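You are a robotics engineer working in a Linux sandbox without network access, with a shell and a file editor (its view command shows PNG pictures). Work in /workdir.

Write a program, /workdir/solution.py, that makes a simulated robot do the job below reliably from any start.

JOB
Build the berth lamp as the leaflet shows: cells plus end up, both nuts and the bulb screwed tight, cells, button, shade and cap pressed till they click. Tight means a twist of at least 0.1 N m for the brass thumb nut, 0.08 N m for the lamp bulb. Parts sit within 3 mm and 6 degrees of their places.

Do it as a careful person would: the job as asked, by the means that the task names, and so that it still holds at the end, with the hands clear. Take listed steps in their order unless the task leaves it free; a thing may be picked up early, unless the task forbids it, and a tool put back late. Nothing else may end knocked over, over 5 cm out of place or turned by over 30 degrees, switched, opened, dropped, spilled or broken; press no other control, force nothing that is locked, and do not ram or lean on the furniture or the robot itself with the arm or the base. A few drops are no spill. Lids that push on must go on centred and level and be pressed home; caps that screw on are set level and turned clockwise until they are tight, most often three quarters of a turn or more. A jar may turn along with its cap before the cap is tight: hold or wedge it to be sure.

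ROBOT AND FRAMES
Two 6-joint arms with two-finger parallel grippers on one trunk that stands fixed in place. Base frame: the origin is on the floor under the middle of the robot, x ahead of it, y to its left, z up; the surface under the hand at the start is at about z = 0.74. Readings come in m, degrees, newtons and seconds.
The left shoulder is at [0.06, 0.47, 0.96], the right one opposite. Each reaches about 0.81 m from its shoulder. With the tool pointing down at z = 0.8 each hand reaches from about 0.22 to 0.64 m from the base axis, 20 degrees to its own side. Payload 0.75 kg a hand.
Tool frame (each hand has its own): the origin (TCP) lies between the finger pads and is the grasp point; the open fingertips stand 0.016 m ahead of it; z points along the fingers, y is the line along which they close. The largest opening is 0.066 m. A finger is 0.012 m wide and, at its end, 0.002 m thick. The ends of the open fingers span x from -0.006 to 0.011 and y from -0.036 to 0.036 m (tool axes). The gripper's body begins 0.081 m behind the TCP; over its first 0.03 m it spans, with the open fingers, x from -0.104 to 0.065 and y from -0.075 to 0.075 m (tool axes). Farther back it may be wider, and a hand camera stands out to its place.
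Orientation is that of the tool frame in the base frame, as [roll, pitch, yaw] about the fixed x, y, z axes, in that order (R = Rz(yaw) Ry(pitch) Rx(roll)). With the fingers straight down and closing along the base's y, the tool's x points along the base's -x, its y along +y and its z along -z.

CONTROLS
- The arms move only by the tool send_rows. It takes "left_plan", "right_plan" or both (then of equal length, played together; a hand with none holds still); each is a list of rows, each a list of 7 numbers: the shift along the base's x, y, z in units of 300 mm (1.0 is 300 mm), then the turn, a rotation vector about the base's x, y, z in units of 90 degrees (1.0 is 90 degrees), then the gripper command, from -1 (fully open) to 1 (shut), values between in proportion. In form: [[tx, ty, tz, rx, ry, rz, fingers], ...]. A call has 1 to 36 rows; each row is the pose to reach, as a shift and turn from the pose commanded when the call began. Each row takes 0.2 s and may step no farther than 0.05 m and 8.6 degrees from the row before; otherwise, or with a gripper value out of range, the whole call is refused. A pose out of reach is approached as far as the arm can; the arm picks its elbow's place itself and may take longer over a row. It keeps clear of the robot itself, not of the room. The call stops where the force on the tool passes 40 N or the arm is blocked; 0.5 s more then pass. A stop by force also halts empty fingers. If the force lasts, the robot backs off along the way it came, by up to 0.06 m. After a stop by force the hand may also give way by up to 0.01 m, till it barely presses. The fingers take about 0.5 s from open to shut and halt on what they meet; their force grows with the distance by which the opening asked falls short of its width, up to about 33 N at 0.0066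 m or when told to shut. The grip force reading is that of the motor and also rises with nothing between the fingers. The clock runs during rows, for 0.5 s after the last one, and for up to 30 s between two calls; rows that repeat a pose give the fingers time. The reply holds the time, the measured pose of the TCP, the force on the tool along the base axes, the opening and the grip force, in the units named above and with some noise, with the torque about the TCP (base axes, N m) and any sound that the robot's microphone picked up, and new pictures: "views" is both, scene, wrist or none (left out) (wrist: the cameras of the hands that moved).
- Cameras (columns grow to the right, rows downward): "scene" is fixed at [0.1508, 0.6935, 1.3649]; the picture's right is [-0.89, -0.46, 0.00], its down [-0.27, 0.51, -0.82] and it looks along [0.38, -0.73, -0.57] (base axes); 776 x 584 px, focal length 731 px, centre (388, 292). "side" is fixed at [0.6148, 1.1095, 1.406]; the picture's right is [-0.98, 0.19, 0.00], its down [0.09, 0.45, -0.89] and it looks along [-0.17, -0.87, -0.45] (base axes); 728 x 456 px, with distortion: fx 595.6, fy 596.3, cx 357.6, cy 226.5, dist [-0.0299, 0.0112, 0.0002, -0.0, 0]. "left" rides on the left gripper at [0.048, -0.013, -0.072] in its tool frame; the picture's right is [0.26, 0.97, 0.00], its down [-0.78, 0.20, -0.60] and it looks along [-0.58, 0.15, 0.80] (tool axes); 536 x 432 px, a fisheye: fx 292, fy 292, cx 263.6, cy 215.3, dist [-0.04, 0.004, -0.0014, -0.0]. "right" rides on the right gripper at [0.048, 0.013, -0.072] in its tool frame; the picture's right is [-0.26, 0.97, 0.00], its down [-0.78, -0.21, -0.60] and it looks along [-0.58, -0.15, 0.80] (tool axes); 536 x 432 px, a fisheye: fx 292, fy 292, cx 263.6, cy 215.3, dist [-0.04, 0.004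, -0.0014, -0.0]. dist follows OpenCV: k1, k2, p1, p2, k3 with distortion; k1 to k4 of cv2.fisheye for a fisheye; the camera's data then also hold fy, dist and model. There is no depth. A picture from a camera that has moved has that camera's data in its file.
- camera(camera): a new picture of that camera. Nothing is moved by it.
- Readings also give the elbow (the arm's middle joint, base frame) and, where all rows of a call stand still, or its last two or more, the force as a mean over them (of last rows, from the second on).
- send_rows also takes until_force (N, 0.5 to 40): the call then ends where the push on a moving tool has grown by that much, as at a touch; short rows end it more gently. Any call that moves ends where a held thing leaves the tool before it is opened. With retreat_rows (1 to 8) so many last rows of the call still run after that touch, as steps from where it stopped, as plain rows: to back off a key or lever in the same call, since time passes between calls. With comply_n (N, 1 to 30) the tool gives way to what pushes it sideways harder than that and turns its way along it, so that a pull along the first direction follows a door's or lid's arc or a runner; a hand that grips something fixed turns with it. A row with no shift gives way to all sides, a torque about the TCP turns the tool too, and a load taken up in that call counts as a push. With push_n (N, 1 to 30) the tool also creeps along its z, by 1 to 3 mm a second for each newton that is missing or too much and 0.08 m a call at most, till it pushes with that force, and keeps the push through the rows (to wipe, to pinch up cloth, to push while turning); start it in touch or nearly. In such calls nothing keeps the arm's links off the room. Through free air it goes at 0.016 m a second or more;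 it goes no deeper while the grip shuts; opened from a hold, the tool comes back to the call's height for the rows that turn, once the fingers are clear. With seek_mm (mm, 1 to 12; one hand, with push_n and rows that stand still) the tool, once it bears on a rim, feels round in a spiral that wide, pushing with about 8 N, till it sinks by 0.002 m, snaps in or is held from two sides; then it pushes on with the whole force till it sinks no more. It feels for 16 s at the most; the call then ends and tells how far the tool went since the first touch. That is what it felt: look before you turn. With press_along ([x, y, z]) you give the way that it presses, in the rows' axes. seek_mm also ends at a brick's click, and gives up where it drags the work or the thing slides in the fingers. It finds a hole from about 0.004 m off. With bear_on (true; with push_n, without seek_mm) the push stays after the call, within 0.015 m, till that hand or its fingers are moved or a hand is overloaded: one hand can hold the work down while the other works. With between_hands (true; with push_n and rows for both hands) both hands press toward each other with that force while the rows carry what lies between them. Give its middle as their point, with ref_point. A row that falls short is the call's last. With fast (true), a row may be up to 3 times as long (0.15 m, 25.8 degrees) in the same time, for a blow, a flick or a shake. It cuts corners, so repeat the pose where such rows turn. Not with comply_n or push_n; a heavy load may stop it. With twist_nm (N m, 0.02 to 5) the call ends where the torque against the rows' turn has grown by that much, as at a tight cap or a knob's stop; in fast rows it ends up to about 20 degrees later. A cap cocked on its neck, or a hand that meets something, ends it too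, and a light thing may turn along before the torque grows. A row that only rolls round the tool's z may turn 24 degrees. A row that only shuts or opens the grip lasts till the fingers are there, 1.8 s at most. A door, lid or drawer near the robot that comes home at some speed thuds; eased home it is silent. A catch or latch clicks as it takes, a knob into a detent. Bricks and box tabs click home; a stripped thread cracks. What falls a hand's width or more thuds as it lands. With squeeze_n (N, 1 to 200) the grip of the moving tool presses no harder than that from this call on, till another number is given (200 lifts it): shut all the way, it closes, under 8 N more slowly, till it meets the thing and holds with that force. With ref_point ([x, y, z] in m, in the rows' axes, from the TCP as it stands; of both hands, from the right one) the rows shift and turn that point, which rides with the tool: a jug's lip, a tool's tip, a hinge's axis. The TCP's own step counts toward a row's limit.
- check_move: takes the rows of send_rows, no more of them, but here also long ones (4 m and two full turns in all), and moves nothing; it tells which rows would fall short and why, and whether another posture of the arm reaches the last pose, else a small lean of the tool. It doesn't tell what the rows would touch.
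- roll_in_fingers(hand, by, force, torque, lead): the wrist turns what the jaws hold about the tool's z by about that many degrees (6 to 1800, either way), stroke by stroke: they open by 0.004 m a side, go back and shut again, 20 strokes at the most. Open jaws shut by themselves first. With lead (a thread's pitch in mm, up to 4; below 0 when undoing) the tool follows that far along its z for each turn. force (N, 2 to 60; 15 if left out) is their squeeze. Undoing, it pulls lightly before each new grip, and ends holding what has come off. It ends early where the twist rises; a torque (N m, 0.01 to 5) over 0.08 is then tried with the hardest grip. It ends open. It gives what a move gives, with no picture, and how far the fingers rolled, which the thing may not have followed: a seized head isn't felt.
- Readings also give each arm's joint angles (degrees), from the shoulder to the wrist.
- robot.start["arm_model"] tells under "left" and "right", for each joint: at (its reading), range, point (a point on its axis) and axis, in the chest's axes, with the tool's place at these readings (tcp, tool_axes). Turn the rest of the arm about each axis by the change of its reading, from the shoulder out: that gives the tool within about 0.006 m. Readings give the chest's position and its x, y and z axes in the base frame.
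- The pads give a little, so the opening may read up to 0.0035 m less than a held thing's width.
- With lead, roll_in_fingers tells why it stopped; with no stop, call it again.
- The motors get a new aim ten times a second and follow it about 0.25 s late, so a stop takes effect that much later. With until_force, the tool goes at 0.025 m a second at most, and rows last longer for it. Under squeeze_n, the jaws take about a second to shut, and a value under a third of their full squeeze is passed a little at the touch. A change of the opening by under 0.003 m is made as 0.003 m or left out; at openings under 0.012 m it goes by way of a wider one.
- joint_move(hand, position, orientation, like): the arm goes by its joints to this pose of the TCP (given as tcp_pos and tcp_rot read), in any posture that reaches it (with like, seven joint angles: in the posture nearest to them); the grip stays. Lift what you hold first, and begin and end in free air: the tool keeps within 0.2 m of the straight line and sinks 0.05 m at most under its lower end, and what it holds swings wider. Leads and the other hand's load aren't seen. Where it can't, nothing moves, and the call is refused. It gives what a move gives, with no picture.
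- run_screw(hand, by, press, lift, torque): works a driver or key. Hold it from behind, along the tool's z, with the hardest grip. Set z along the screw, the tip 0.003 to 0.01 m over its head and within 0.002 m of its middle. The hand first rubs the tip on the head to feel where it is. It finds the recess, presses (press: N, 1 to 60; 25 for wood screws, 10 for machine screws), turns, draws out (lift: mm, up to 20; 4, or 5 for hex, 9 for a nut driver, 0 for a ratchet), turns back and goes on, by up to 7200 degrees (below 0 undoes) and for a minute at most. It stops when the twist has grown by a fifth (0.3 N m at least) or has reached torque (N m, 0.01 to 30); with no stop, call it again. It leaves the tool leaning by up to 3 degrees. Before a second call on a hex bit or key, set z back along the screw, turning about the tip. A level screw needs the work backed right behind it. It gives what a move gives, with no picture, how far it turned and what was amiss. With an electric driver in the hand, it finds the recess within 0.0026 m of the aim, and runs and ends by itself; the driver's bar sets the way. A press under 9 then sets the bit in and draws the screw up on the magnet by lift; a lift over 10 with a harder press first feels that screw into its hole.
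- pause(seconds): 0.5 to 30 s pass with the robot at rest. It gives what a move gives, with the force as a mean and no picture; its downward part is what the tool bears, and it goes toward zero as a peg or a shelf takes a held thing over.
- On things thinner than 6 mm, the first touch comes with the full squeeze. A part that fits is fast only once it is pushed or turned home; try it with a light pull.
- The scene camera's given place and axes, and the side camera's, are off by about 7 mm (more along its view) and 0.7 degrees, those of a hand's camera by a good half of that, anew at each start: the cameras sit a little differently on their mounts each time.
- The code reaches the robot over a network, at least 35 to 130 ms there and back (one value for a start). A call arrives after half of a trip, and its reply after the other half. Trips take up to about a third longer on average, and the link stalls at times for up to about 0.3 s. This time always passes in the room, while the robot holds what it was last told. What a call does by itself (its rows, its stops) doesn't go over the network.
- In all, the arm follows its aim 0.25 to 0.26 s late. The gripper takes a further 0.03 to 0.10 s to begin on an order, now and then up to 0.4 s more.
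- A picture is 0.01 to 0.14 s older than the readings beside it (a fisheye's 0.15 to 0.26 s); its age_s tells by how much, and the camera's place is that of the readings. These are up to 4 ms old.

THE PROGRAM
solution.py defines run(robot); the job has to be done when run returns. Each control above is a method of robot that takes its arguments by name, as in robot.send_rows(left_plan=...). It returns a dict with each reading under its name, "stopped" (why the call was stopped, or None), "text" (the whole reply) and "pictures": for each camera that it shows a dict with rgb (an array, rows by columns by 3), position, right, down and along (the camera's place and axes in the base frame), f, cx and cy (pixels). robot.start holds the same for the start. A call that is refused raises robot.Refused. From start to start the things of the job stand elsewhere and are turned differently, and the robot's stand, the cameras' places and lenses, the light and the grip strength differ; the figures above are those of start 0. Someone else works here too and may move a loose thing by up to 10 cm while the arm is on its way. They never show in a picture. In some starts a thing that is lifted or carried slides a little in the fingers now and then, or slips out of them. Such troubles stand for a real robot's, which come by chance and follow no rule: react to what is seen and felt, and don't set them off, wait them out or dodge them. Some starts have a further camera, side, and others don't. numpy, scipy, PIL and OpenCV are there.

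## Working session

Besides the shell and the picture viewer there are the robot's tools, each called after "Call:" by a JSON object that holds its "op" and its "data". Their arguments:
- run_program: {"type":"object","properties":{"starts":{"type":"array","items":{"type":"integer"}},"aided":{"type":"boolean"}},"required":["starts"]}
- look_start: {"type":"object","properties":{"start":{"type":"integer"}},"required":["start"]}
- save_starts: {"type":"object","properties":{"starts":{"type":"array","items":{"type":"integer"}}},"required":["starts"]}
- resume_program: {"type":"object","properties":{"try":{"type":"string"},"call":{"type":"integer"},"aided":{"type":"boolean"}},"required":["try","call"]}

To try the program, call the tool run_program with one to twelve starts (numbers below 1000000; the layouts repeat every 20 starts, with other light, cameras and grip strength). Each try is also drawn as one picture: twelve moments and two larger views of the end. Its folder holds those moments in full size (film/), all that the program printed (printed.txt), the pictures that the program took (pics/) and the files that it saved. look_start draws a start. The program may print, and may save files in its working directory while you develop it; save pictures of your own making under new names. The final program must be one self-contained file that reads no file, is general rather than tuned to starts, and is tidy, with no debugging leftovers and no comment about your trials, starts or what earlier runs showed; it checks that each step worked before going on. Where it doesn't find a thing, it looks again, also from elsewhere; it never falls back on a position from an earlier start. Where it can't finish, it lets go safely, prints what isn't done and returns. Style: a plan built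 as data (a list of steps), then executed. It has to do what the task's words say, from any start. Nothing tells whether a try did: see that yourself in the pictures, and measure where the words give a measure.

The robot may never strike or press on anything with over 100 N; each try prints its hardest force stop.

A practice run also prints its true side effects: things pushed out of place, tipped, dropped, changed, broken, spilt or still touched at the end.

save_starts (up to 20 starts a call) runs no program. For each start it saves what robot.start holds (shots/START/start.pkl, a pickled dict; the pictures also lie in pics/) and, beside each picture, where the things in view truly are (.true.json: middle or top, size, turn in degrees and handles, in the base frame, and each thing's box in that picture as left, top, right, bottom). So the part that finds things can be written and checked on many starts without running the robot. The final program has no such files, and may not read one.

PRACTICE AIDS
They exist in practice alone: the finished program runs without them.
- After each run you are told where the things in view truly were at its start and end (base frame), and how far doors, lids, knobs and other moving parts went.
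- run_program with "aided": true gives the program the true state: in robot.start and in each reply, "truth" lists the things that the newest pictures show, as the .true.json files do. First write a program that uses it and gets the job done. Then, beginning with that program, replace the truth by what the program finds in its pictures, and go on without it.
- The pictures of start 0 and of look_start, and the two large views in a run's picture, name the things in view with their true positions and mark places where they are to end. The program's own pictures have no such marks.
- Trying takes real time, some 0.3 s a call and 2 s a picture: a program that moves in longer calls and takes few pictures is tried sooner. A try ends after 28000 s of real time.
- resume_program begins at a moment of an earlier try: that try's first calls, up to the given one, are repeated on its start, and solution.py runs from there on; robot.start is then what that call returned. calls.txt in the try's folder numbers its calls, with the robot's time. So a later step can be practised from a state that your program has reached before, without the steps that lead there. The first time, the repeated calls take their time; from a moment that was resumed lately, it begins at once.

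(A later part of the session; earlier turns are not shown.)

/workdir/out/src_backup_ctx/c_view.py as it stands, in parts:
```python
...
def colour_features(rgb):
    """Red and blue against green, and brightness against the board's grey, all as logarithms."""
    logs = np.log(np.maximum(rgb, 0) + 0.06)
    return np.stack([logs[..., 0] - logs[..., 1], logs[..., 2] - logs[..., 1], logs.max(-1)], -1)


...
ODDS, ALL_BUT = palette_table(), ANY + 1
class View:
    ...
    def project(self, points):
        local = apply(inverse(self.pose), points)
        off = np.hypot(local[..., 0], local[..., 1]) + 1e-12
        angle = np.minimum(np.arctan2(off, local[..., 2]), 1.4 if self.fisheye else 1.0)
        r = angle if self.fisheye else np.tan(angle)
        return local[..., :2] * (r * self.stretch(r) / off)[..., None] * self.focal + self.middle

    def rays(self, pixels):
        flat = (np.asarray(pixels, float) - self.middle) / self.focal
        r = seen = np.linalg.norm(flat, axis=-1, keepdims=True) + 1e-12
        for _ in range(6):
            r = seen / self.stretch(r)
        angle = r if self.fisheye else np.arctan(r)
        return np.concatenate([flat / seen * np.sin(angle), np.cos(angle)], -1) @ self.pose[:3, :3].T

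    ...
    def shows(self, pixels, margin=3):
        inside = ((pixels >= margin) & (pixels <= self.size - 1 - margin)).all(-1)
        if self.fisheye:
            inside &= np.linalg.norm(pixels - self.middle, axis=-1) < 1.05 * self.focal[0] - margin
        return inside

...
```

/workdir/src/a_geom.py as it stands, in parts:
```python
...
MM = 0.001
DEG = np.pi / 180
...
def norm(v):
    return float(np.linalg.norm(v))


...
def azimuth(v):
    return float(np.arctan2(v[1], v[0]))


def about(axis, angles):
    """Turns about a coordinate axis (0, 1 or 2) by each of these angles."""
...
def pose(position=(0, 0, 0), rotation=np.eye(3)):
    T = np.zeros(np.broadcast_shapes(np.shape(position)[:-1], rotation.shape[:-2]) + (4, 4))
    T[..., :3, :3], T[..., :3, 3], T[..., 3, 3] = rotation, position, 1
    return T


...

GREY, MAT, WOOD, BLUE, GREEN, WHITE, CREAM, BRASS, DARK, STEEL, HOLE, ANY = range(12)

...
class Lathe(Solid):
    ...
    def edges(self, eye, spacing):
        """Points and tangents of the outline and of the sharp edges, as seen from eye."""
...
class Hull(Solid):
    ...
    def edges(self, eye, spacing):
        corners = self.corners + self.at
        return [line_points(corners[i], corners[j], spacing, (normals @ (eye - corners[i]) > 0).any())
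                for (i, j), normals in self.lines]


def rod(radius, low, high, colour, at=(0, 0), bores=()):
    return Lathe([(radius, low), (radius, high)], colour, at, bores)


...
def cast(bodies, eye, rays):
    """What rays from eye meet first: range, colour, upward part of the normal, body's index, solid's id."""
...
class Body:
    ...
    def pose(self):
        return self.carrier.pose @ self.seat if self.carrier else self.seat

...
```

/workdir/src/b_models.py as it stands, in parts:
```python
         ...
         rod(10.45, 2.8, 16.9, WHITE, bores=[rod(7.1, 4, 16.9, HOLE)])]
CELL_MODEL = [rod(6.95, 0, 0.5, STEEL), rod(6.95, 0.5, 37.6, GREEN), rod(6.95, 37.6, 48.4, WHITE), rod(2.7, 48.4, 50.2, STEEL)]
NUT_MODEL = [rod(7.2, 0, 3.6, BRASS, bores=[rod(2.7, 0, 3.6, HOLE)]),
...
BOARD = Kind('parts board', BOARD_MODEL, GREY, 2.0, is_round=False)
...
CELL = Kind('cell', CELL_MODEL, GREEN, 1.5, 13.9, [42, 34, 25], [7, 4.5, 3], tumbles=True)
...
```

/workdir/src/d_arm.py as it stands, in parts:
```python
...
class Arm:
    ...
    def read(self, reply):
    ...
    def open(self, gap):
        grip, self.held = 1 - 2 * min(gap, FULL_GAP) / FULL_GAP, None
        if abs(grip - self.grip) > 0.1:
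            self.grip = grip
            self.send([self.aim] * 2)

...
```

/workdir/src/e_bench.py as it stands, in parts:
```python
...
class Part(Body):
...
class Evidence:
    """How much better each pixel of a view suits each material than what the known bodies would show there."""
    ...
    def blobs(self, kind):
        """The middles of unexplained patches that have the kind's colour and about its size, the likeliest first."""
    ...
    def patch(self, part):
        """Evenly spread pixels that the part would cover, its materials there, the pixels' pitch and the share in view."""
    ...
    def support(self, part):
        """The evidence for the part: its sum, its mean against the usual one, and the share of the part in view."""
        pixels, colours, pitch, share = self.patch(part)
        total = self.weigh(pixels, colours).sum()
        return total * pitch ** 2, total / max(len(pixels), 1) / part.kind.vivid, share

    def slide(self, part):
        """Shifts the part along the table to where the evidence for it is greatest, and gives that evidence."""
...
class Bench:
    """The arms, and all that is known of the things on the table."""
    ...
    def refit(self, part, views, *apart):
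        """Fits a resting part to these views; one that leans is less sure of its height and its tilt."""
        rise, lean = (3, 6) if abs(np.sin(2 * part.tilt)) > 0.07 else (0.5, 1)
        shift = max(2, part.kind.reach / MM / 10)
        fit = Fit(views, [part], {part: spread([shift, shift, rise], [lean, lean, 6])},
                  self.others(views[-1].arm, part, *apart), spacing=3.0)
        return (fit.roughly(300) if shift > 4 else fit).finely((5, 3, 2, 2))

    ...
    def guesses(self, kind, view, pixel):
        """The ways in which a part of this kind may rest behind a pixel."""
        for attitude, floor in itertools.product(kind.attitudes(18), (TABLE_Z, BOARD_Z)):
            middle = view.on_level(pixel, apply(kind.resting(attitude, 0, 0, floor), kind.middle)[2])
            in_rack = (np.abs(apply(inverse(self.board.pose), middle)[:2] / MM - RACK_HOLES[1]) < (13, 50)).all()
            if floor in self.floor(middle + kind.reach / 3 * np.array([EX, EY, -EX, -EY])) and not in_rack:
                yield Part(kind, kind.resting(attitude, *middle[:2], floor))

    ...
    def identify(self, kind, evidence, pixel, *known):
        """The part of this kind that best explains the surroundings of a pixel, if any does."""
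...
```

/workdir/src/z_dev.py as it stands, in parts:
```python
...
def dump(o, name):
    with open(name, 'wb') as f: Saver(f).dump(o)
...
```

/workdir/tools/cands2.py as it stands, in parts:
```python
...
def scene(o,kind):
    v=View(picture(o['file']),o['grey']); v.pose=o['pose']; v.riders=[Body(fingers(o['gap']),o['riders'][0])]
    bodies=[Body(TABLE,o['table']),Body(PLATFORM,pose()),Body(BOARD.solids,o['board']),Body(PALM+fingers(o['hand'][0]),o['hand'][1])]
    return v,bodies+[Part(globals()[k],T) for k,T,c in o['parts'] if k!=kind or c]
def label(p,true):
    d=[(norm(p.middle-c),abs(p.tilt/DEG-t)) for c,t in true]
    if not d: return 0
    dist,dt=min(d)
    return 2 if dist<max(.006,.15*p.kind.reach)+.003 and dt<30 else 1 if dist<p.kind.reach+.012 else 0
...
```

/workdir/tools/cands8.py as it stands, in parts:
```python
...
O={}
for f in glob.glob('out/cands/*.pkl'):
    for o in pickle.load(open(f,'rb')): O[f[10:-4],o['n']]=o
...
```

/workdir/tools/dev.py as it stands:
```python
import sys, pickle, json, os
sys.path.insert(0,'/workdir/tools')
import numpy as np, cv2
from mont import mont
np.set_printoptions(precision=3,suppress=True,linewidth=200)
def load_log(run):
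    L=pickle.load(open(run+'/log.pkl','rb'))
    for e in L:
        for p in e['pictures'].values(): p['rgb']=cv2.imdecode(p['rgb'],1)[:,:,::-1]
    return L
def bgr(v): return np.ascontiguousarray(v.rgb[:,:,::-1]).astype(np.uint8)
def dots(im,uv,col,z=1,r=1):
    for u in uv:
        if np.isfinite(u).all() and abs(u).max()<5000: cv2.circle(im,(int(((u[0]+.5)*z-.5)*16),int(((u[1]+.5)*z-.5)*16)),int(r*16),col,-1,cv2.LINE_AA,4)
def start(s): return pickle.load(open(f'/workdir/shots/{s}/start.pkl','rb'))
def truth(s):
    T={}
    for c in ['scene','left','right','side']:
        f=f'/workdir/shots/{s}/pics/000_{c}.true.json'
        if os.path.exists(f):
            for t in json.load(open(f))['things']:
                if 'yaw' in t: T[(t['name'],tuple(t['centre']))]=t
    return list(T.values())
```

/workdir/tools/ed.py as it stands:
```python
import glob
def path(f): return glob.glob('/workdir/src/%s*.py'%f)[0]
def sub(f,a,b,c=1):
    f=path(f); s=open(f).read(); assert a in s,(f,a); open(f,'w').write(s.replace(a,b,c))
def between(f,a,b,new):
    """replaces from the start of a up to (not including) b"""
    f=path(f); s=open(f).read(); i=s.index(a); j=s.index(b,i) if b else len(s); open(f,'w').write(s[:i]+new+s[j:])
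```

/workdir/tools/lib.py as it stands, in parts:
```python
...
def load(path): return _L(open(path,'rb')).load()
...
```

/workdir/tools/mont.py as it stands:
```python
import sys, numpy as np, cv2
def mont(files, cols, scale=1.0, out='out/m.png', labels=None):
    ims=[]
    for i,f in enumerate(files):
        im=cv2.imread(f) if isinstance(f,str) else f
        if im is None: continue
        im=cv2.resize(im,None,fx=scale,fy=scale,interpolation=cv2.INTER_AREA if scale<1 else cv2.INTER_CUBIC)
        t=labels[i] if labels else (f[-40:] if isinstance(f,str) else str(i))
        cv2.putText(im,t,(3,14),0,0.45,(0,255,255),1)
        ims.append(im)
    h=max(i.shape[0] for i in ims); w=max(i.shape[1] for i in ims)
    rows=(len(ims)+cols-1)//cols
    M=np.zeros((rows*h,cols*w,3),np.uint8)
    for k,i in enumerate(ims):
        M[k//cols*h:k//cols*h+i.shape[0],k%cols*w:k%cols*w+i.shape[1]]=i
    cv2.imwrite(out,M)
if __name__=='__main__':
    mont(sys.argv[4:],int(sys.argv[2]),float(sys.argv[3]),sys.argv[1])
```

View /workdir/out/m.png

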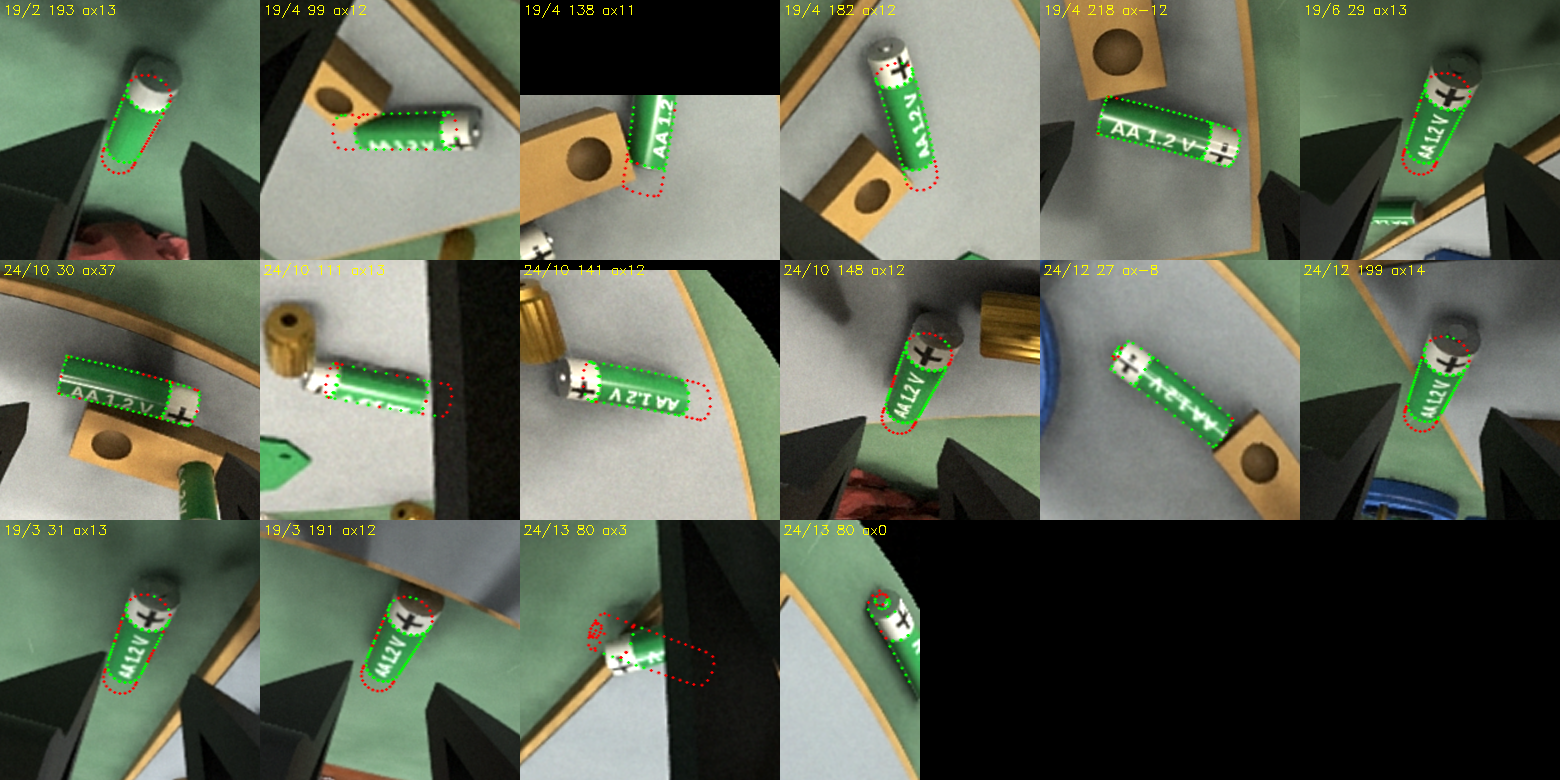

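View /workdir/out/m1.png

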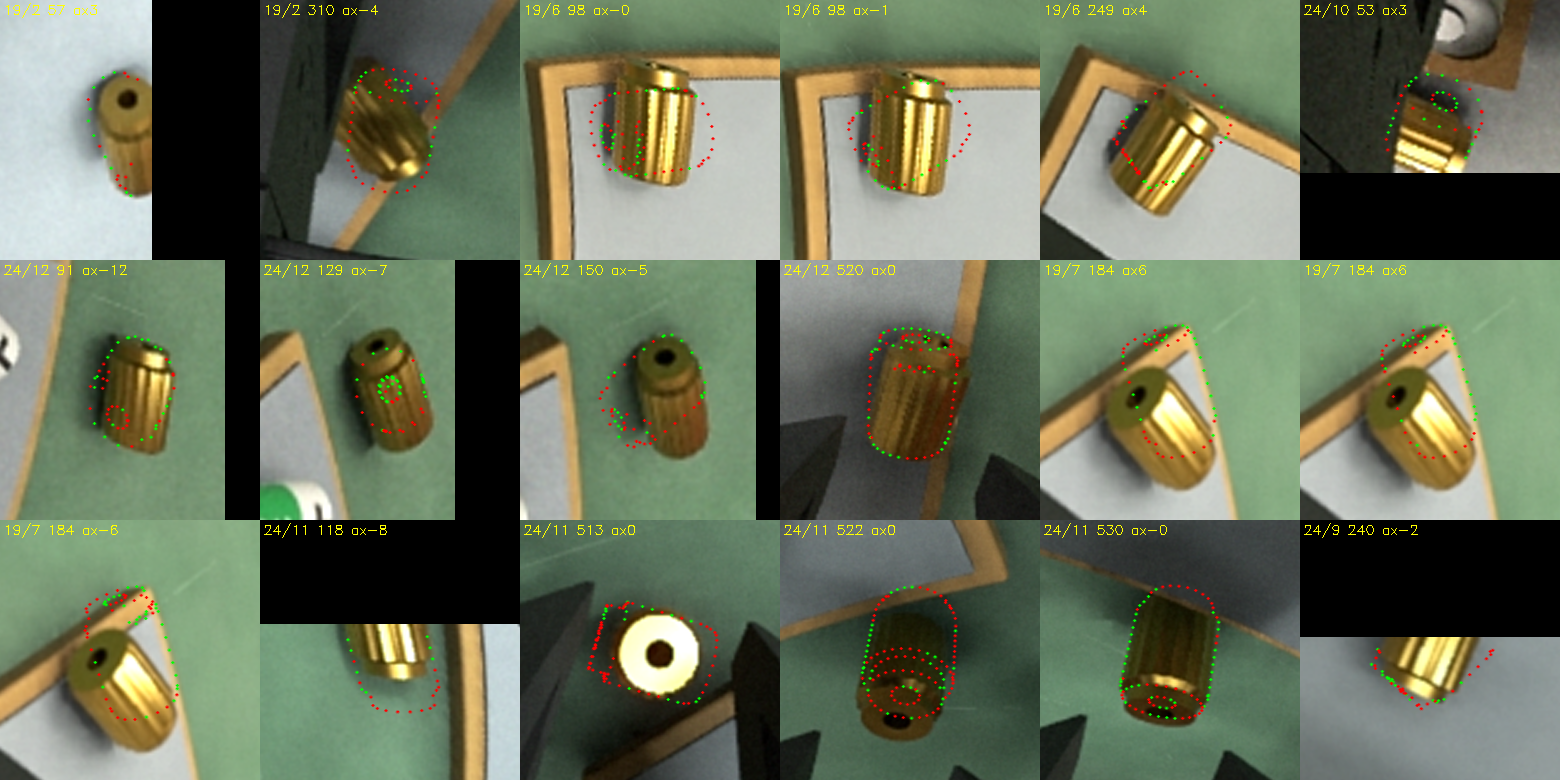

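```bash
cd /workdir; export OPENBLAS_NUM_THREADS=1; grep -h "cpu" runs/024*/detail.txt; cat tools/lib.py; cat > tools/cands9.py <<'E'
__name__='x'; exec(open('/workdir/tools/cands2.py').read())
def bench_of(o,kind):
    v,bodies=scene(o,kind); b=Bench.__new__(Bench); b.board=Part(BOARD,o['board']); b.others=lambda arm,*apart:[x for x in bodies if x not in apart]; v.arm=None
    return b,v,bodies
if len(sys.argv)>3:
  for o in pickle.load(open('out/cands/%s.pkl'%sys.argv[1],'rb')):
    if o['n']!=int(sys.argv[2]): continue
    kind=sys.argv[3]; K=globals()[kind]; b,v,bodies=bench_of(o,kind); E=Evidence(v,bodies)
    for g in o['groups']:
        if g['kind']!=kind or not g['true']: continue
        c,t=min(g['true'],key=lambda t:norm(v.project(t[0])-g['pixel']))
        if norm(v.project(c)-g['pixel'])>50: continue
        print(g['pixel'],c/MM,t)
        L=[]
        for p in b.guesses(K,v,g['pixel']):
            s=E.slide(p); L.append((s,p))
        for s,p in sorted(L,key=lambda x:-x[0])[:10]:
            a='%.0f %s tilt %.0f az %.0f'%(s,(p.middle-c)/MM,p.tilt/DEG,azimuth(p.pose[:3,2])/DEG); f=b.refit(p,[v])
            print('  ',a,'->',(p.middle-c)/MM,'az %.0f e %.2f'%(azimuth(p.pose[:3,2])/DEG,f.share),np.array(E.support(p)))
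E
python tools/cands9.py 019_start6 29 CELL;  python tools/cands9.py 019_start6 98 NUT; python tools/cands9.py 024_start12 150 NUT
```

```text
[226 454s] cpu 42.178616173
[1054 1789s] cpu 58.588027255
[1231 2452s] cpu 110.95322849300001
[1020 1741s] cpu 57.750194141
[61 118s] cpu 20.096530028
[1008 1612s] cpu 48.048535749
import sys, os, pickle, json, glob
sys.path.insert(0,'/workdir/tools')
import numpy as np, cv2
from mont import mont
from dev import dots, bgr, start, truth
_F=['a_geom','b_models','palette','c_view','d_arm','e_bench']+[os.path.basename(f)[:-3] for f in sorted(glob.glob('/workdir/src/[f-y]_*.py'))]
exec(''.join(open('/workdir/src/%s.py'%f).read() for f in _F))
np.set_printoptions(precision=2,suppress=True,linewidth=200)
U=np.repeat([MM,DEG],3)
class _L(pickle.Unpickler):
    def persistent_load(s, name): return None if name == 'REC' else globals()[name]
def load(path): return _L(open(path,'rb')).load()
def picture(f):
    p=json.load(open(f[:-4]+'.json')); p['rgb']=cv2.imread(f)[:,:,::-1]; return p
def pics_of(run):
    """call number -> picture file, for camera calls"""
    L=pickle.load(open(run+'/log.pkl','rb'))
    files=sorted((f for f in glob.glob(run+'/pics/*.png') if not os.path.basename(f).startswith('000')),key=lambda f:int(os.path.basename(f).split('_')[0]))
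    cams=[e for e in L if e['call']=='camera']
    return {e['n']:f for e,f in zip(cams,files)}
def overlay(view,bodies,others=(),z=1.5,gain=1.25):
    im=cv2.resize(np.clip(view.rgb[:,:,::-1]*gain,0,255).astype(np.uint8),None,fx=z,fy=z,interpolation=cv2.INTER_CUBIC)
    o=Outline(view,bodies,others,5.0)
    if len(o.owner):
        px=view.project(o.points()); off,tr=o.search(px,2,LENIENCE); good=(tr>.25)&(abs(off)<1)
        dots(im,px[good],(0,255,0),z,0.9); dots(im,px[~good],(0,0,255),z,0.9)
    return im
class Replay:
    def __init__(s,run):
        s.L={e['n']:e for e in pickle.load(open(run+'/log.pkl','rb'))}; s.P=pics_of(run); s.n=0
        s.start=start(int(run.split('start')[-1])%20) if os.path.exists('/workdir/shots/%s/start.pkl'%run.split('start')[-1]) else None
    def camera(s,camera): return {'pictures':{camera:picture(s.P[s.n])}}
[229.47 214.2 ] [411.81 -31.6  746.99] 90
   965 [ 4.34 -3.58 -0.28] tilt 90 az -120 -> [ 3.08 -2.65 -0.4 ] az -123 e 0.44 [1066.36    0.94    0.74]
   920 [ 5.92 -1.91 -0.28] tilt 90 az 0 -> [ 4.01 -2.28 -0.33] az 0 e 0.24 [887.42   0.86   0.59]
   903 [ 5.6   5.37 -0.28] tilt 90 az 40 -> [ 6.62  4.45 -0.18] az 39 e 0.55 [922.72   0.71   0.74]
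   896 [ 7.47 -0.26 -0.28] tilt 90 az -20 -> [ 6.86 -0.69 -0.29] az -21 e 0.13 [832.07   0.83   0.62]
   896 [-2.21 -2.7  -0.28] tilt 90 az -140 -> [-1.83 -3.84 -0.21] az -138 e 0.61 [1113.69    1.13    0.59]
   878 [ 5.92 -1.91 -0.28] tilt 90 az 20 -> [ 5.12 -0.02 -0.5 ] az 22 e 0.34 [885.76   0.78   0.64]
   871 [ 5.92 -1.91 -0.28] tilt 90 az 180 -> [ 5.92 -1.62 -0.31] az 180 e 0.13 [817.64   0.76   0.62]
   849 [ 4.07  3.79 -0.28] tilt 90 az 160 -> [ 3.07  2.46 -0.22] az 162 e 0.16 [816.13   0.8    0.61]
   847 [ 5.6   5.37 -0.28] tilt 90 az 60 -> [ 5.02  4.69 -0.14] az 61 e 0.24 [753.98   0.62   0.79]
   832 [ 4.07  3.79 -0.28] tilt 90 az -160 -> [ 4.3   3.11 -0.21] az -159 e 0.22 [838.28   0.69   0.68]
[258.89 149.75] [398.22  80.33 747.  ] 90
   3789 [  2.39 -13.65  -0.29] tilt 90 az -80 -> [  1.84 -13.05  -0.31] az -78 e 0.60 [3909.39    1.07    1.  ]
   3479 [  0.93 -10.36  -0.29] tilt 90 az 100 -> [  1.14 -10.02  -0.23] az 102 e 0.37 [3470.37    0.92    1.  ]
   2638 [ -2.25 -12.73  -0.29] tilt 90 az -100 -> [ -1.07 -13.11  -0.24] az -99 e 0.06 [2841.82    0.78    0.87]
   2584 [-5.54  5.88 18.1 ] tilt 180 az 0 -> [-5.73  3.5  18.21] az -86 e 0.09 [2608.83    0.37    1.  ]
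   2549 [ 1.18 -1.99 -0.29] tilt 90 az 80 -> [ 0.69 -2.94 -0.2 ] az 80 e 0.06 [2281.87    0.52    0.95]
   2482 [  5.55 -15.83  -0.29] tilt 90 az -60 -> [  5.14 -16.1   -0.26] az -60 e 0.07 [2355.55    0.68    1.  ]
   2298 [-1.82 -4.2  -0.29] tilt 90 az 120 -> [-3.22 -3.56 -0.4 ] az 118 e 0.08 [2266.7     0.53    1.  ]
   1969 [-3.83  1.85 18.1 ] tilt 0 az 0 -> [-2.34  1.05 18.24] az -124 e 0.09 [2674.15    0.4     1.  ]
   1854 [-0.17  0.83 -0.29] tilt 90 az 60 -> [ 0.29  2.11 -0.35] az 61 e 0.05 [1212.52    0.24    0.91]
   1561 [-3.59 -9.5  -0.29] tilt 90 az 140 -> [ -3.62 -10.13  -0.24] az 142 e 0.03 [1503.44    0.35    0.94]
[451.96  97.64] [455.48 219.64 760.93] 90
   2987 [ 0.55 -1.64 -0.21] tilt 90 az -100 -> [ 0.6  -0.3  -0.03] az -98 e 0.79 [2930.68    0.93    1.  ]
   2965 [ 0.55 -1.64 -0.21] tilt 90 az 80 -> [ 0.54 -0.86 -0.19] az 81 e 0.62 [2927.3     0.94    1.  ]
   2861 [-0.75 -0.46 -0.21] tilt 90 az -80 -> [-1.44 -0.41 -0.18] az -82 e 0.50 [2859.07    0.88    1.  ]
   2824 [-0.79 -1.55 -0.21] tilt 90 az 100 -> [-1.47 -1.46 -0.2 ] az 101 e 0.42 [2772.18    0.85    1.  ]
   2798 [-0.79 -1.55 -0.21] tilt 90 az -120 -> [-1.23 -1.51 -0.16] az -122 e 0.49 [2759.72    0.91    1.  ]
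   2783 [-0.79 -1.55 -0.21] tilt 90 az 60 -> [-1.14 -1.6  -0.22] az 58 e 0.52 [2788.65    0.91    1.  ]
   2658 [-0.79 -1.55 -0.21] tilt 90 az -140 -> [-1.02 -0.29 -0.26] az -140 e 0.20 [2627.55    0.82    1.  ]
   2634 [ 0.52 -2.72 -0.21] tilt 90 az 40 -> [-0.08 -2.62 -0.23] az 40 e 0.30 [2692.91    0.87    1.  ]
   2590 [-0.75 -0.46 -0.21] tilt 90 az -60 -> [ 0.05 -0.39 -0.18] az -62 e 0.40 [2579.08    0.79    1.  ]
   2583 [-0.79 -1.55 -0.21] tilt 90 az 120 -> [-2.08 -1.62 -0.26] az 115 e 0.36 [2594.81    0.79    1.  ]
[490.63  67.32] [455.48 219.64 760.93] 90
   33 [19.83 10.42 -0.21] tilt 90 az -160 -> [19.99  9.97 -0.18] az -160 e 0.16 [42.14  0.01  1.  ]
   3 [19.83 10.42 -0.21] tilt 90 az 20 -> [19.03  9.06 -0.24] az 20 e 0.14 [93.32  0.03  1.  ]
   -4 [ 35.37  12.96 -12.21] tilt 90 az 0 -> [ 35.59  14.11 -12.21] az 0 e 0.15 [-102.14   -0.05    0.96]
   -9 [19.78  9.39 -0.21] tilt 90 az 180 -> [20.48  8.5  -0.15] az -179 e 0.23 [-86.13  -0.03   1.  ]
   -13 [ 36.83  12.98 -12.21] tilt 90 az 180 -> [ 36.83  14.09 -12.22] az 180 e 0.20 [-24.17  -0.01   0.96]
   -30 [ 35.3   11.93 -12.21] tilt 90 az 20 -> [ 34.07  12.05 -12.28] az 21 e 0.16 [-129.67   -0.06    0.91]
   -41 [ 36.77  11.95 -12.21] tilt 90 az -160 -> [ 36.89  12.31 -12.19] az -161 e 0.07 [-144.43   -0.07    0.89]
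   -48 [19.78  9.39 -0.21] tilt 90 az -140 -> [19.1   9.65 -0.24] az -141 e 0.10 [26.43  0.01  1.  ]
   -59 [19.78  9.39 -0.21] tilt 90 az 40 -> [18.82  8.66 -0.24] az 41 e 0.07 [69.89  0.02  1.  ]
   -71 [27.42 16.62 -0.21] tilt 90 az 0 -> [26.95 17.31 -0.24] az 0 e 0.21 [-117.96   -0.04    1.  ]
[509.09 167.27] [461.1  364.72 748.76] 90
   1411 [ 0.85  0.95 -0.03] tilt 90 az 0 -> [ 0.51  1.21 -0.1 ] az 8 e 0.74 [1466.6     1.01    1.  ]
   1405 [ 0.85  0.95 -0.03] tilt 90 az 180 -> [ 0.58  0.44 -0.07] az -176 e 0.61 [1463.76    0.99    1.  ]
   1394 [-0.36  0.98 -0.03] tilt 90 az 20 -> [0.03 1.08 0.15] az 12 e 0.73 [1471.18    1.02    1.  ]
   1379 [ 0.85  0.95 -0.03] tilt 90 az -160 -> [ 0.14  1.56 -0.08] az -166 e 0.66 [1433.68    1.      1.  ]
   1309 [-1.06 -0.58 -0.03] tilt 90 az -20 -> [-1.18 -1.8  -0.08] az -22 e 0.35 [1313.82    0.85    1.  ]
   1301 [ 0.85  0.95 -0.03] tilt 90 az 160 -> [ 0.63  0.75 -0.06] az 161 e 0.25 [1320.68    0.87    1.  ]
   1293 [-3.82 -5.04  3.24] tilt 0 az 0 -> [-3.75 -6.08  3.2 ] az -73 e 0.36 [1282.07    0.81    1.  ]
   1278 [-3.13 -3.49  3.24] tilt 180 az 0 -> [-2.41 -4.97  3.2 ] az -169 e 0.35 [1283.63    0.82    1.  ]
   1257 [-2.26 -0.54 -0.03] tilt 90 az -40 -> [-3.11 -1.55 -0.09] az -44 e 0.41 [1290.38    0.89    1.  ]
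   1245 [-1.06 -0.58 -0.03] tilt 90 az 140 -> [-0.26  0.45  0.03] az 135 e 0.46 [1233.94    0.88    1.  ]
[479.12 182.55] [461.1  364.72 748.76] 90
   386 [-16.36 -28.41  11.97] tilt 90 az 80 -> [-16.78 -26.17  12.06] az 82 e 0.10 [547.33   0.27   1.  ]
   368 [-16.36 -28.41  11.97] tilt 90 az 100 -> [-15.21 -26.03  12.12] az 98 e 0.12 [495.67   0.25   1.  ]
   290 [-16.36 -28.41  11.97] tilt 90 az -100 -> [-16.81 -26.47  12.05] az -101 e 0.10 [474.71   0.24   1.  ]
   288 [-16.36 -28.41  11.97] tilt 90 az -80 -> [-14.64 -25.76  12.17] az -78 e 0.17 [379.92   0.19   1.  ]
   266 [-16.36 -28.41  11.97] tilt 90 az 60 -> [-17.81 -26.57  11.98] az 63 e 0.07 [436.82   0.23   1.  ]
   241 [ -4.44 -20.6   -0.03] tilt 90 az 80 -> [ -6.08 -20.75  -0.1 ] az 84 e 0.12 [232.39   0.16   0.86]
   228 [-16.36 -28.41  11.97] tilt 90 az 120 -> [-16.9  -27.71  11.97] az 120 e 0.06 [224.83   0.12   1.  ]
   212 [ -4.44 -20.6   -0.03] tilt 90 az 100 -> [ -4.32 -20.41  -0.02] az 99 e 0.17 [187.16   0.12   0.89]
   199 [-16.36 -28.41  11.97] tilt 90 az -60 -> [-17.23 -27.56  11.97] az -61 e 0.08 [190.28   0.1    1.  ]
   196 [-16.36 -28.41  11.97] tilt 90 az -120 -> [-17.08 -27.1   12.  ] az -122 e 0.06 [266.24   0.14   1.  ]
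[471.95 309.59] [618.31 322.52 760.82] 90
   0 [-7.35 -2.    3.18] tilt 0 az 0 -> [-7.35 -2.    3.18] az 0 e 0.00 [0. 0. 0.]
   0 [-7.35 -2.    3.18] tilt 180 az 0 -> [-7.35 -2.    3.18] az 0 e 0.00 [0. 0. 0.]
   0 [ 27.98   7.59 -12.09] tilt 90 az 0 -> [ 27.98   7.59 -12.09] az 0 e 0.00 [0. 0. 0.]
   0 [ 0.22  0.06 -0.09] tilt 90 az 0 -> [ 0.22  0.06 -0.09] az 0 e 0.00 [0. 0. 0.]
   0 [ 27.98   7.59 -12.09] tilt 90 az 20 -> [ 27.98   7.59 -12.09] az 20 e 0.00 [0. 0. 0.]
   0 [ 0.22  0.06 -0.09] tilt 90 az 20 -> [ 0.22  0.06 -0.09] az 20 e 0.00 [0. 0. 0.]
   0 [ 27.98   7.59 -12.09] tilt 90 az 40 -> [ 27.98   7.59 -12.09] az 40 e 0.00 [0. 0. 0.]
   0 [ 0.22  0.06 -0.09] tilt 90 az 40 -> [ 0.22  0.06 -0.09] az 40 e 0.00 [0. 0. 0.]
   0 [ 27.98   7.59 -12.09] tilt 90 az 60 -> [ 27.98   7.59 -12.09] az 60 e 0.00 [0. 0. 0.]
   0 [ 0.22  0.06 -0.09] tilt 90 az 60 -> [ 0.22  0.06 -0.09] az 60 e 0.00 [0. 0. 0.]
```

```bash
cd /workdir; export OPENBLAS_NUM_THREADS=1; cat > tools/odds.py <<'E'
# odds.py MATERIALS run:n:x,y ...
__name__='x'; exec(open('/workdir/tools/cands2.py').read())
ims=[];lab=[]; mats=sys.argv[1].split(',')
for a in sys.argv[2:]:
    run,n,px=a.split(':'); x,y=eval(px)
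    o=[o for o in pickle.load(open('out/cands/%s.pkl'%run,'rb')) if o['n']==int(n)][0]; v,bodies=scene(o,'CELL'); r=60
    cut=lambda im:cv2.resize(cv2.copyMakeBorder(im,r,r,r,r,0)[y:y+2*r,x:x+2*r],(240,240),interpolation=cv2.INTER_NEAREST)
    ims.append(cut(np.uint8(np.clip(v.image[:,:,::-1]*150,0,255)))); lab.append(a)
    for m in mats: ims.append(cut(np.uint8(ODDS[globals()[m]][v.codes]*255)[...,None].repeat(3,2))); lab.append(m)
    for d in (-36,-24,-12,0,30): print(a,d,colour_features(v.image[y+d,x+ (-d//3)]))
mont(ims,1+len(mats),1.0,'out/m.png',lab)
E
python tools/odds.py WHITE,GREEN,MAT,STEEL,GREY 019_start6:29:259,150 019_start3:31:259,150 024_start10:148:259,150
```

```text
019_start6:29:259,150 -36 [ 0.04 -0.09  0.19]
019_start6:29:259,150 -24 [ 0.04 -0.07  0.33]
019_start6:29:259,150 -12 [-0.18 -0.18  0.47]
019_start6:29:259,150 0 [-0.52 -0.42  0.13]
019_start6:29:259,150 30 [-0.21 -0.23  0.05]
019_start3:31:259,150 -36 [ 0.03 -0.08  0.19]
019_start3:31:259,150 -24 [-0.31 -0.32 -0.17]
019_start3:31:259,150 -12 [-0.9  -0.61 -0.24]
019_start3:31:259,150 0 [-0.89 -0.6  -0.13]
019_start3:31:259,150 30 [-0.2  -0.23 -0.01]
024_start10:148:259,150 -36 [-0.2  -0.2   0.22]
024_start10:148:259,150 -24 [-0.75 -0.59 -0.27]
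024_start10:148:259,150 -12 [-0.21 -0.22  0.16]
024_start10:148:259,150 0 [-0.22 -0.25 -0.01]
024_start10:148:259,150 30 [-0.19 -0.24 -0.11]
```

View /workdir/out/m.png

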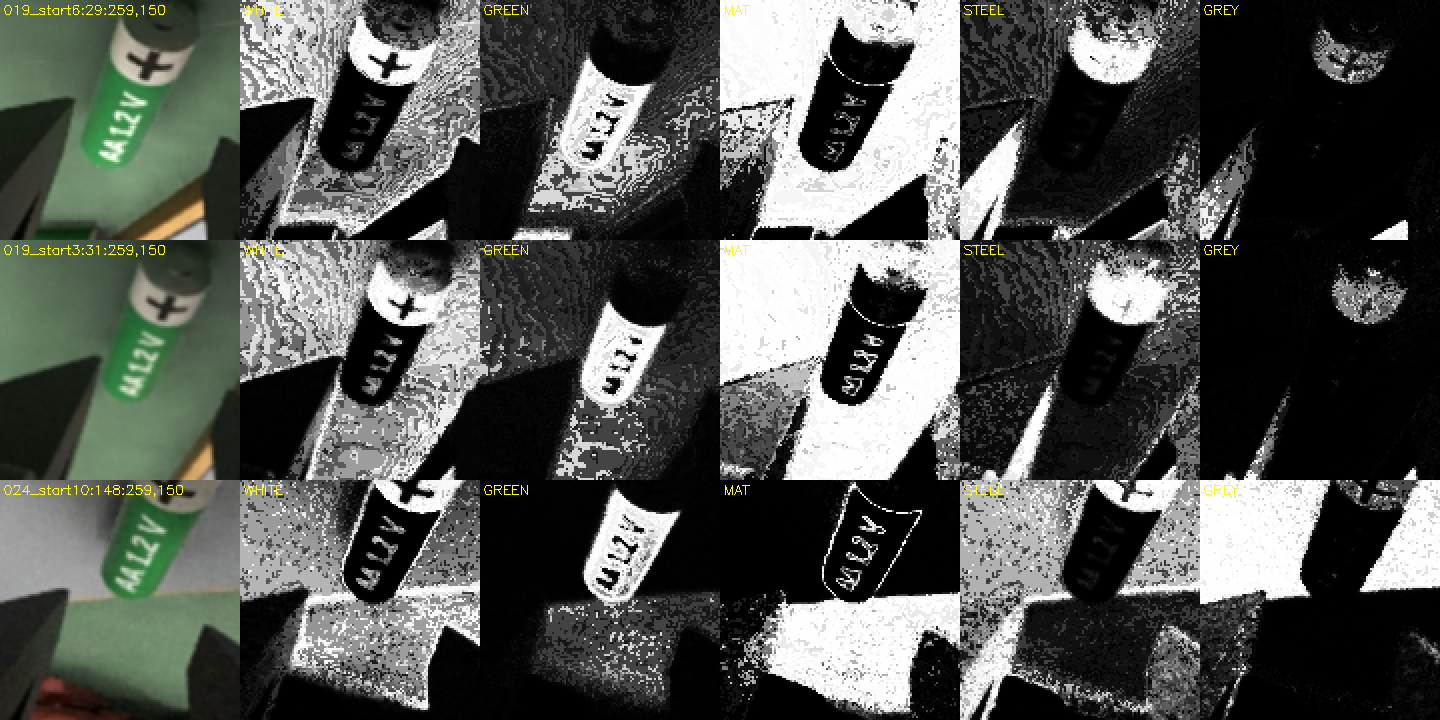

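```bash
cd /workdir; export OPENBLAS_NUM_THREADS=1; python - <<'E'
exec(open('/workdir/tools/ed.py').read())
sub('b','''CELL_MODEL = [rod(6.95, 0, 0.5, STEEL), rod(6.95, 0.5, 37.6, GREEN), rod(6.95, 37.6, 48.4, WHITE), rod(2.7, 48.4, 50.2, STEEL)]''',
'''CELL_MODEL = [rod(6.95, 0, 0.3, STEEL), rod(6.95, 0.3, 37.6, GREEN), rod(6.95, 37.6, 48.1, WHITE),
              rod(6.95, 48.1, 48.4, STEEL), rod(2.7, 48.4, 50.2, STEEL)]''')
E
cat > tools/cellcol.py <<'E'
import sys; sys.argv=sys.argv[:1]; exec(open('/workdir/tools/cands9.py').read())
S=[]
for f in sorted(glob.glob('out/cands/*.pkl')):
  for o in pickle.load(open(f,'rb')):
    gs=[g for g in o['groups'] if g['kind']=='CELL']
    if not gs: continue
    b,v,bodies=bench_of(o,'CELL'); E=None
    for c,t in gs[0]['true']:
        if norm(c-v.eye)>.22 or not v.shows(v.project(c)): continue
        E=E or Evidence(v,bodies)
        P=[Part(CELL,pose(c,A)@pose(-CELL.middle)) for A in ([about(2,a*DEG*10)@about(1,t*DEG) for a in range(36)] if 3<t<177 else [about(1,t*DEG)])]
        P=sorted(P,key=lambda p:-E.support(p)[0])[:2]; r=[(b.refit(p,[v]).share,p) for p in P]; e,p=max(r,key=lambda r:r[0])
        if e<.55: continue
        px=np.rint(E.patch(p)[0]); which=cast([p],v.eye,v.rays(px))[4]
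        inner=np.all([cast([p],v.eye,v.rays(px+d))[4]==which for d in np.array([[1.5,0],[-1.5,0],[0,1.5],[0,-1.5]])],0)
        for k,s in enumerate(CELL_MODEL):
            x,y=px[inner&(which==id(s))].astype(int).T
            if len(x)>3: S.append((f,k,t,colour_features(v.image[y,x]),e))
pickle.dump(S,open('out/cellcol.pkl','wb'))
from scipy.cluster.vq import kmeans2
for name,ks,up in (('band',[2],None),('faces lying',[0,3],0),('faces up',[0,3],1),('green',[1],None)):
    s=[x for x in S if x[1] in ks and (up is None or (abs(x[2]-90)>45)==up)]
    F=np.concatenate([x[3] for x in s]); W=np.concatenate([np.full(len(x[3]),1/len(x[3])) for x in s])/len(s)
    cen,l=kmeans2(F*[1,1,.3],5,seed=1,minit='++'); print(name,len(s))
    for k in np.argsort(cen[:,2]): print('    %.2f'%W[l==k].sum(),F[l==k].mean(0),F[l==k].std(0))
E
python tools/cellcol.py
```

```text
band 148
    0.05 [ 0.05 -0.12 -0.97] [0.04 0.06 0.23]
    0.07 [-0.08 -0.2  -0.83] [0.04 0.04 0.26]
    0.37 [ 0.01 -0.13 -0.31] [0.04 0.04 0.13]
    0.26 [ 0.03 -0.08  0.05] [0.02 0.03 0.11]
    0.25 [ 0.03 -0.05  0.38] [0.01 0.02 0.1 ]
faces lying 21
    0.36 [-0.15 -0.21 -0.83] [0.04 0.03 0.18]
    0.14 [ 0.1  -0.25 -0.66] [0.04 0.05 0.16]
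    0.19 [-0.01 -0.02 -0.58] [0.02 0.02 0.16]
    0.30 [ 0.   -0.11 -0.47] [0.05 0.04 0.16]
    0.01 [-0.6  -0.5  -0.34] [0.11 0.06 0.35]
faces up 63
    0.06 [ 0.03 -0.13 -0.72] [0.02 0.03 0.11]
    0.14 [ 0.03 -0.07 -0.4 ] [0.01 0.02 0.09]
    0.21 [ 0.03 -0.04 -0.13] [0.01 0.01 0.08]
    0.26 [ 0.03 -0.02  0.16] [0.01 0.01 0.09]
    0.33 [0.03 0.   0.47] [0.01 0.01 0.1 ]
green 154
    0.07 [-0.23 -0.6  -0.74] [0.15 0.09 0.2 ]
    0.34 [-0.59 -0.48 -0.47] [0.08 0.05 0.35]
    0.29 [-0.86 -0.6  -0.3 ] [0.08 0.04 0.25]
    0.17 [-0.35 -0.32 -0.15] [0.09 0.04 0.32]
    0.13 [-0.18 -0.17  0.3 ] [0.08 0.06 0.16]
```

```bash
cd /workdir; export OPENBLAS_NUM_THREADS=1; python - <<'E'
exec(open('/workdir/tools/ed.py').read())
sub('a','DARK, STEEL, HOLE, ANY = range(12)','DARK, STEEL, LABEL, HOLE, ANY = range(13)')
sub('b','rod(6.95, 37.6, 48.1, WHITE)','rod(6.95, 37.6, 48.1, LABEL)')
sub('palette','''    (HOLE,''','''    (STEEL, (-0.15, -0.21, -0.83), (0.040, 0.035, 0.18)), (STEEL, (0.03, -0.01, 0.35), (0.020, 0.020, 0.16)),
    (LABEL, (0.02, -0.13, -0.35), (0.035, 0.040, 0.22)), (LABEL, (0.03, -0.07, 0.22), (0.025, 0.030, 0.20)),
    (HOLE,''')
E
cat > tools/cands10.py <<'E'
# recomputes candidates with the present identify -> out/rows{half}.pkl
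import sys; half=int(sys.argv[1]); kinds=sys.argv[2:]; sys.argv=sys.argv[:1]; exec(open('/workdir/tools/cands9.py').read())
_refit=Bench.refit; C=[]
def refit(s,part,views,*a):
    f=_refit(s,part,views,*a); C.append((part,part.pose,f.hits.sum(),f.edges.sum())); return f
Bench.refit=refit
rows=[r for r in pickle.load(open('out/rows%d.pkl'%half,'rb'))[0] if kinds and r['kind'] not in kinds]
for f in sorted(glob.glob('out/cands/*.pkl'))[half::2]:
    for o in pickle.load(open(f,'rb')):
        for kind in sorted({g['kind'] for g in o['groups']}):
            if kinds and kind not in kinds: continue
            b,v,bodies=bench_of(o,kind); E=Evidence(v,bodies); K=globals()[kind]; bl=E.blobs(K)[:5]
            for gi,g in enumerate(o['groups']):
                if g['kind']!=kind: continue
                C.clear(); best=b.identify(K,E,g['pixel'])
                for q,T,h,e in C:
                    p=Part(K,q.pose if q is best else T); t,m,sh=E.support(p); l=label(p,g['true']); px=v.project(p.middle)
                    isblob=any(norm(x-px)<v.focal[0]*K.reach/norm(p.middle-v.eye) for x in bl)
                    rows.append(dict(run=f[10:-4],n=o['n'],g=gi,kind=kind,blob=isblob,label=l,hits=h,edges=e,total=t,mean=m,share=sh,dist=norm(p.middle-v.eye),tilt=p.tilt/DEG,pose=p.pose,px=px,file=o['file'],chosen=q is best))
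pickle.dump((rows,[]),open('out/rows%d.pkl'%half,'wb'))
E
time (python tools/cands10.py 0 & python tools/cands10.py 1; wait); python tools/cands8.py CELL NUT
```

```text
BULB    far  right  32 miss   3 wrongpose  14 phantom   1 none 271 noblob   0
BULB    near right  25 miss   0 wrongpose   0 phantom   0 none  34 noblob   0
BUTTON  far  right  31 miss   0 wrongpose  38 phantom   5 none 406 noblob   0
BUTTON  near right  23 miss   0 wrongpose   2 phantom   2 none 170 noblob   0
CAP     far  right  58 miss   0 wrongpose  15 phantom   5 none 256 noblob   0
CAP     near right  12 miss   0 wrongpose   1 phantom   0 none  18 noblob   0
CELL    far  right  65 miss   1 wrongpose   6 phantom   0 none  57 noblob   0
CELL    near right 163 miss   0 wrongpose  12 phantom   0 none  39 noblob   5
NUT     far  right  78 miss  10 wrongpose  15 phantom  16 none 734 noblob  10
NUT     near right 131 miss  12 wrongpose   6 phantom   0 none 369 noblob   3
PLATE   far  right  84 miss   1 wrongpose   5 phantom   0 none  67 noblob   0
PLATE   near right  28 miss   0 wrongpose   1 phantom   0 none   9 noblob   0
SHADE   far  right  52 miss  11 wrongpose   7 phantom   0 none 126 noblob   0
SHADE   near right   8 miss   1 wrongpose   0 phantom   0 none   7 noblob   0
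wrong 019/2 57 NUT off [-5. -3.  3.] tilt 0/90 d 204 e 0.50 m 0.73 ['0.36/0.80', '0.44/0.71']
wrong 019/2 193 CELL off [11.  7.  0.] tilt 90/90 d 145 e 0.47 m 1.10 ['0.38/1.01', '0.19/0.76']
miss 019/2 310 NUT off [2. 6. 0.] tilt 90/90 d 148 e 0.27 m 0.61 ['0.27/0.61', '0.30/0.70']
wrong 019/4 138 CELL off [11. -4. -0.] tilt 90/90 d 158 e 0.45 m 0.87 []
wrong 019/4 179 CELL off [11. -5. -0.] tilt 90/90 d 166 e 0.57 m 0.97 ['0.33/1.00', '0.32/1.06']
wrong 019/4 182 CELL off [11. -4. -0.] tilt 90/90 d 184 e 0.74 m 1.07 ['0.56/0.93', '0.27/0.82']
wrong 019/4 218 CELL off [ -0. -30.  -0.] tilt 90/90 d 119 e 0.77 m 1.04 []
wrong 019/6 29 CELL off [  2. -13.  -0.] tilt 90/90 d 134 e 0.57 m 1.01 ['0.50/0.96', '0.14/0.59']
miss 019/6 98 NUT off [-0. -3. -0.] tilt 90/90 d 160 e 0.17 m 0.72 ['0.17/0.72', '0.23/0.69']
miss 019/6 98 NUT off [ 1. -1. -0.] tilt 90/90 d 160 e 0.26 m 0.78 ['0.26/0.78', '0.26/0.73']
miss 019/6 249 NUT off [-1.  5. -0.] tilt 90/90 d 169 e 0.38 m 0.46 ['0.38/0.46', '0.41/0.49']
wrong 024/10 30 CELL off [-4. 37. -0.] tilt 90/90 d 125 e 0.61 m 1.15 []
wrong 024/10 53 NUT off [-5. -3. -0.] tilt 90/90 d 189 e 0.67 m 0.54 []
wrong 024/10 111 CELL off [ 8. 10. -0.] tilt 90/90 d 263 e 0.51 m 1.22 ['0.41/0.98', '0.29/0.87']
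wrong 024/10 148 CELL off [ 4. 13. -1.] tilt 90/90 d 125 e 0.50 m 0.95 ['0.09/0.72', '0.16/0.84']
wrong 024/12 27 CELL off [26. 13. -0.] tilt 90/90 d 230 e 0.84 m 1.12 []
wrong 024/12 91 NUT off [ -1. -11.   9.] tilt 118/90 d 220 e 0.35 m 0.97 ['0.36/0.87']
miss 024/12 129 NUT off [-2. -5.  5.] tilt 117/90 d 223 e 0.17 m 1.04 ['0.17/1.04']
miss 024/12 150 NUT off [-4. -6.  0.] tilt 90/90 d 228 e 0.30 m 0.70 ['0.30/0.70']
miss 024/12 520 NUT off [ 0. -2. -0.] tilt 90/90 d 113 e 0.32 m 0.76 ['0.32/0.76', '0.28/0.77']
miss 024/12 954 SHADE off [-0. -0.  0.] tilt 0/0 d 178 e 0.44 m 0.33 ['0.44/0.33']
wrong 024/12 1066 CAP off [ 7. -4.  7.] tilt 9/0 d 214 e 0.72 m 0.89 []
wrong 019/3 191 CELL off [-2. 12. -0.] tilt 90/90 d 136 e 0.54 m 1.05 ['0.48/1.07', '0.10/0.50']
phant 019/5 477 BUTTON off [202. 548.   2.] tilt 90/180 d 219 e 0.34 m 0.73 []
miss 019/7 184 NUT off [-6.  6. -0.] tilt 90/90 d 166 e 0.24 m 0.28 ['0.24/0.28', '0.35/0.28']
miss 019/7 184 NUT off [-6.  6. -0.] tilt 90/90 d 166 e 0.39 m 0.27 ['0.39/0.27', '0.27/0.29']
miss 019/7 184 NUT off [-6.  6. -0.] tilt 90/90 d 165 e 0.30 m 0.24 ['0.30/0.24']
miss 024/11 118 NUT off [ 1. -8. -0.] tilt 90/90 d 157 e 0.30 m 0.51 ['0.30/0.51', '0.31/0.47']
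wrong 024/11 513 NUT off [-1.  0. -3.] tilt 90/180 d 122 e 0.34 m 0.81 ['0.01/0.88']
miss 024/11 522 NUT off [-5.  4. -0.] tilt 180/180 d 103 e 0.19 m 0.58 ['0.19/0.58']
wrong 024/11 530 NUT off [-0.  1. -0.] tilt 0/180 d 106 e 0.43 m 0.86 ['0.37/0.88']
wrong 024/13 80 CELL off [-0.  0. -0.] tilt 90/90 d 228 e 0.70 m 0.72 []
wrong 024/13 758 BUTTON off [-0.  0. -0.] tilt 180/0 d 141 e 0.85 m 1.34 []
wrong 024/13 801 BUTTON off [-2.  1.  0.] tilt 180/0 d 216 e 0.98 m 0.52 ['0.83/0.52']
wrong 024/9 170 PLATE off [0. 0. 1.] tilt 0/0 d 165 e 0.69 m 0.98 []
wrong 024/9 240 NUT off [ 2.  1. -0.] tilt 90/90 d 164 e 0.41 m 0.81 []
phant 024/9 765 BUTTON off [  93. -199.    2.] tilt 90/0 d 102 e 0.41 m 0.68 []

real	6m40.119s
user	13m3.994s
sys	0m0.529s
```

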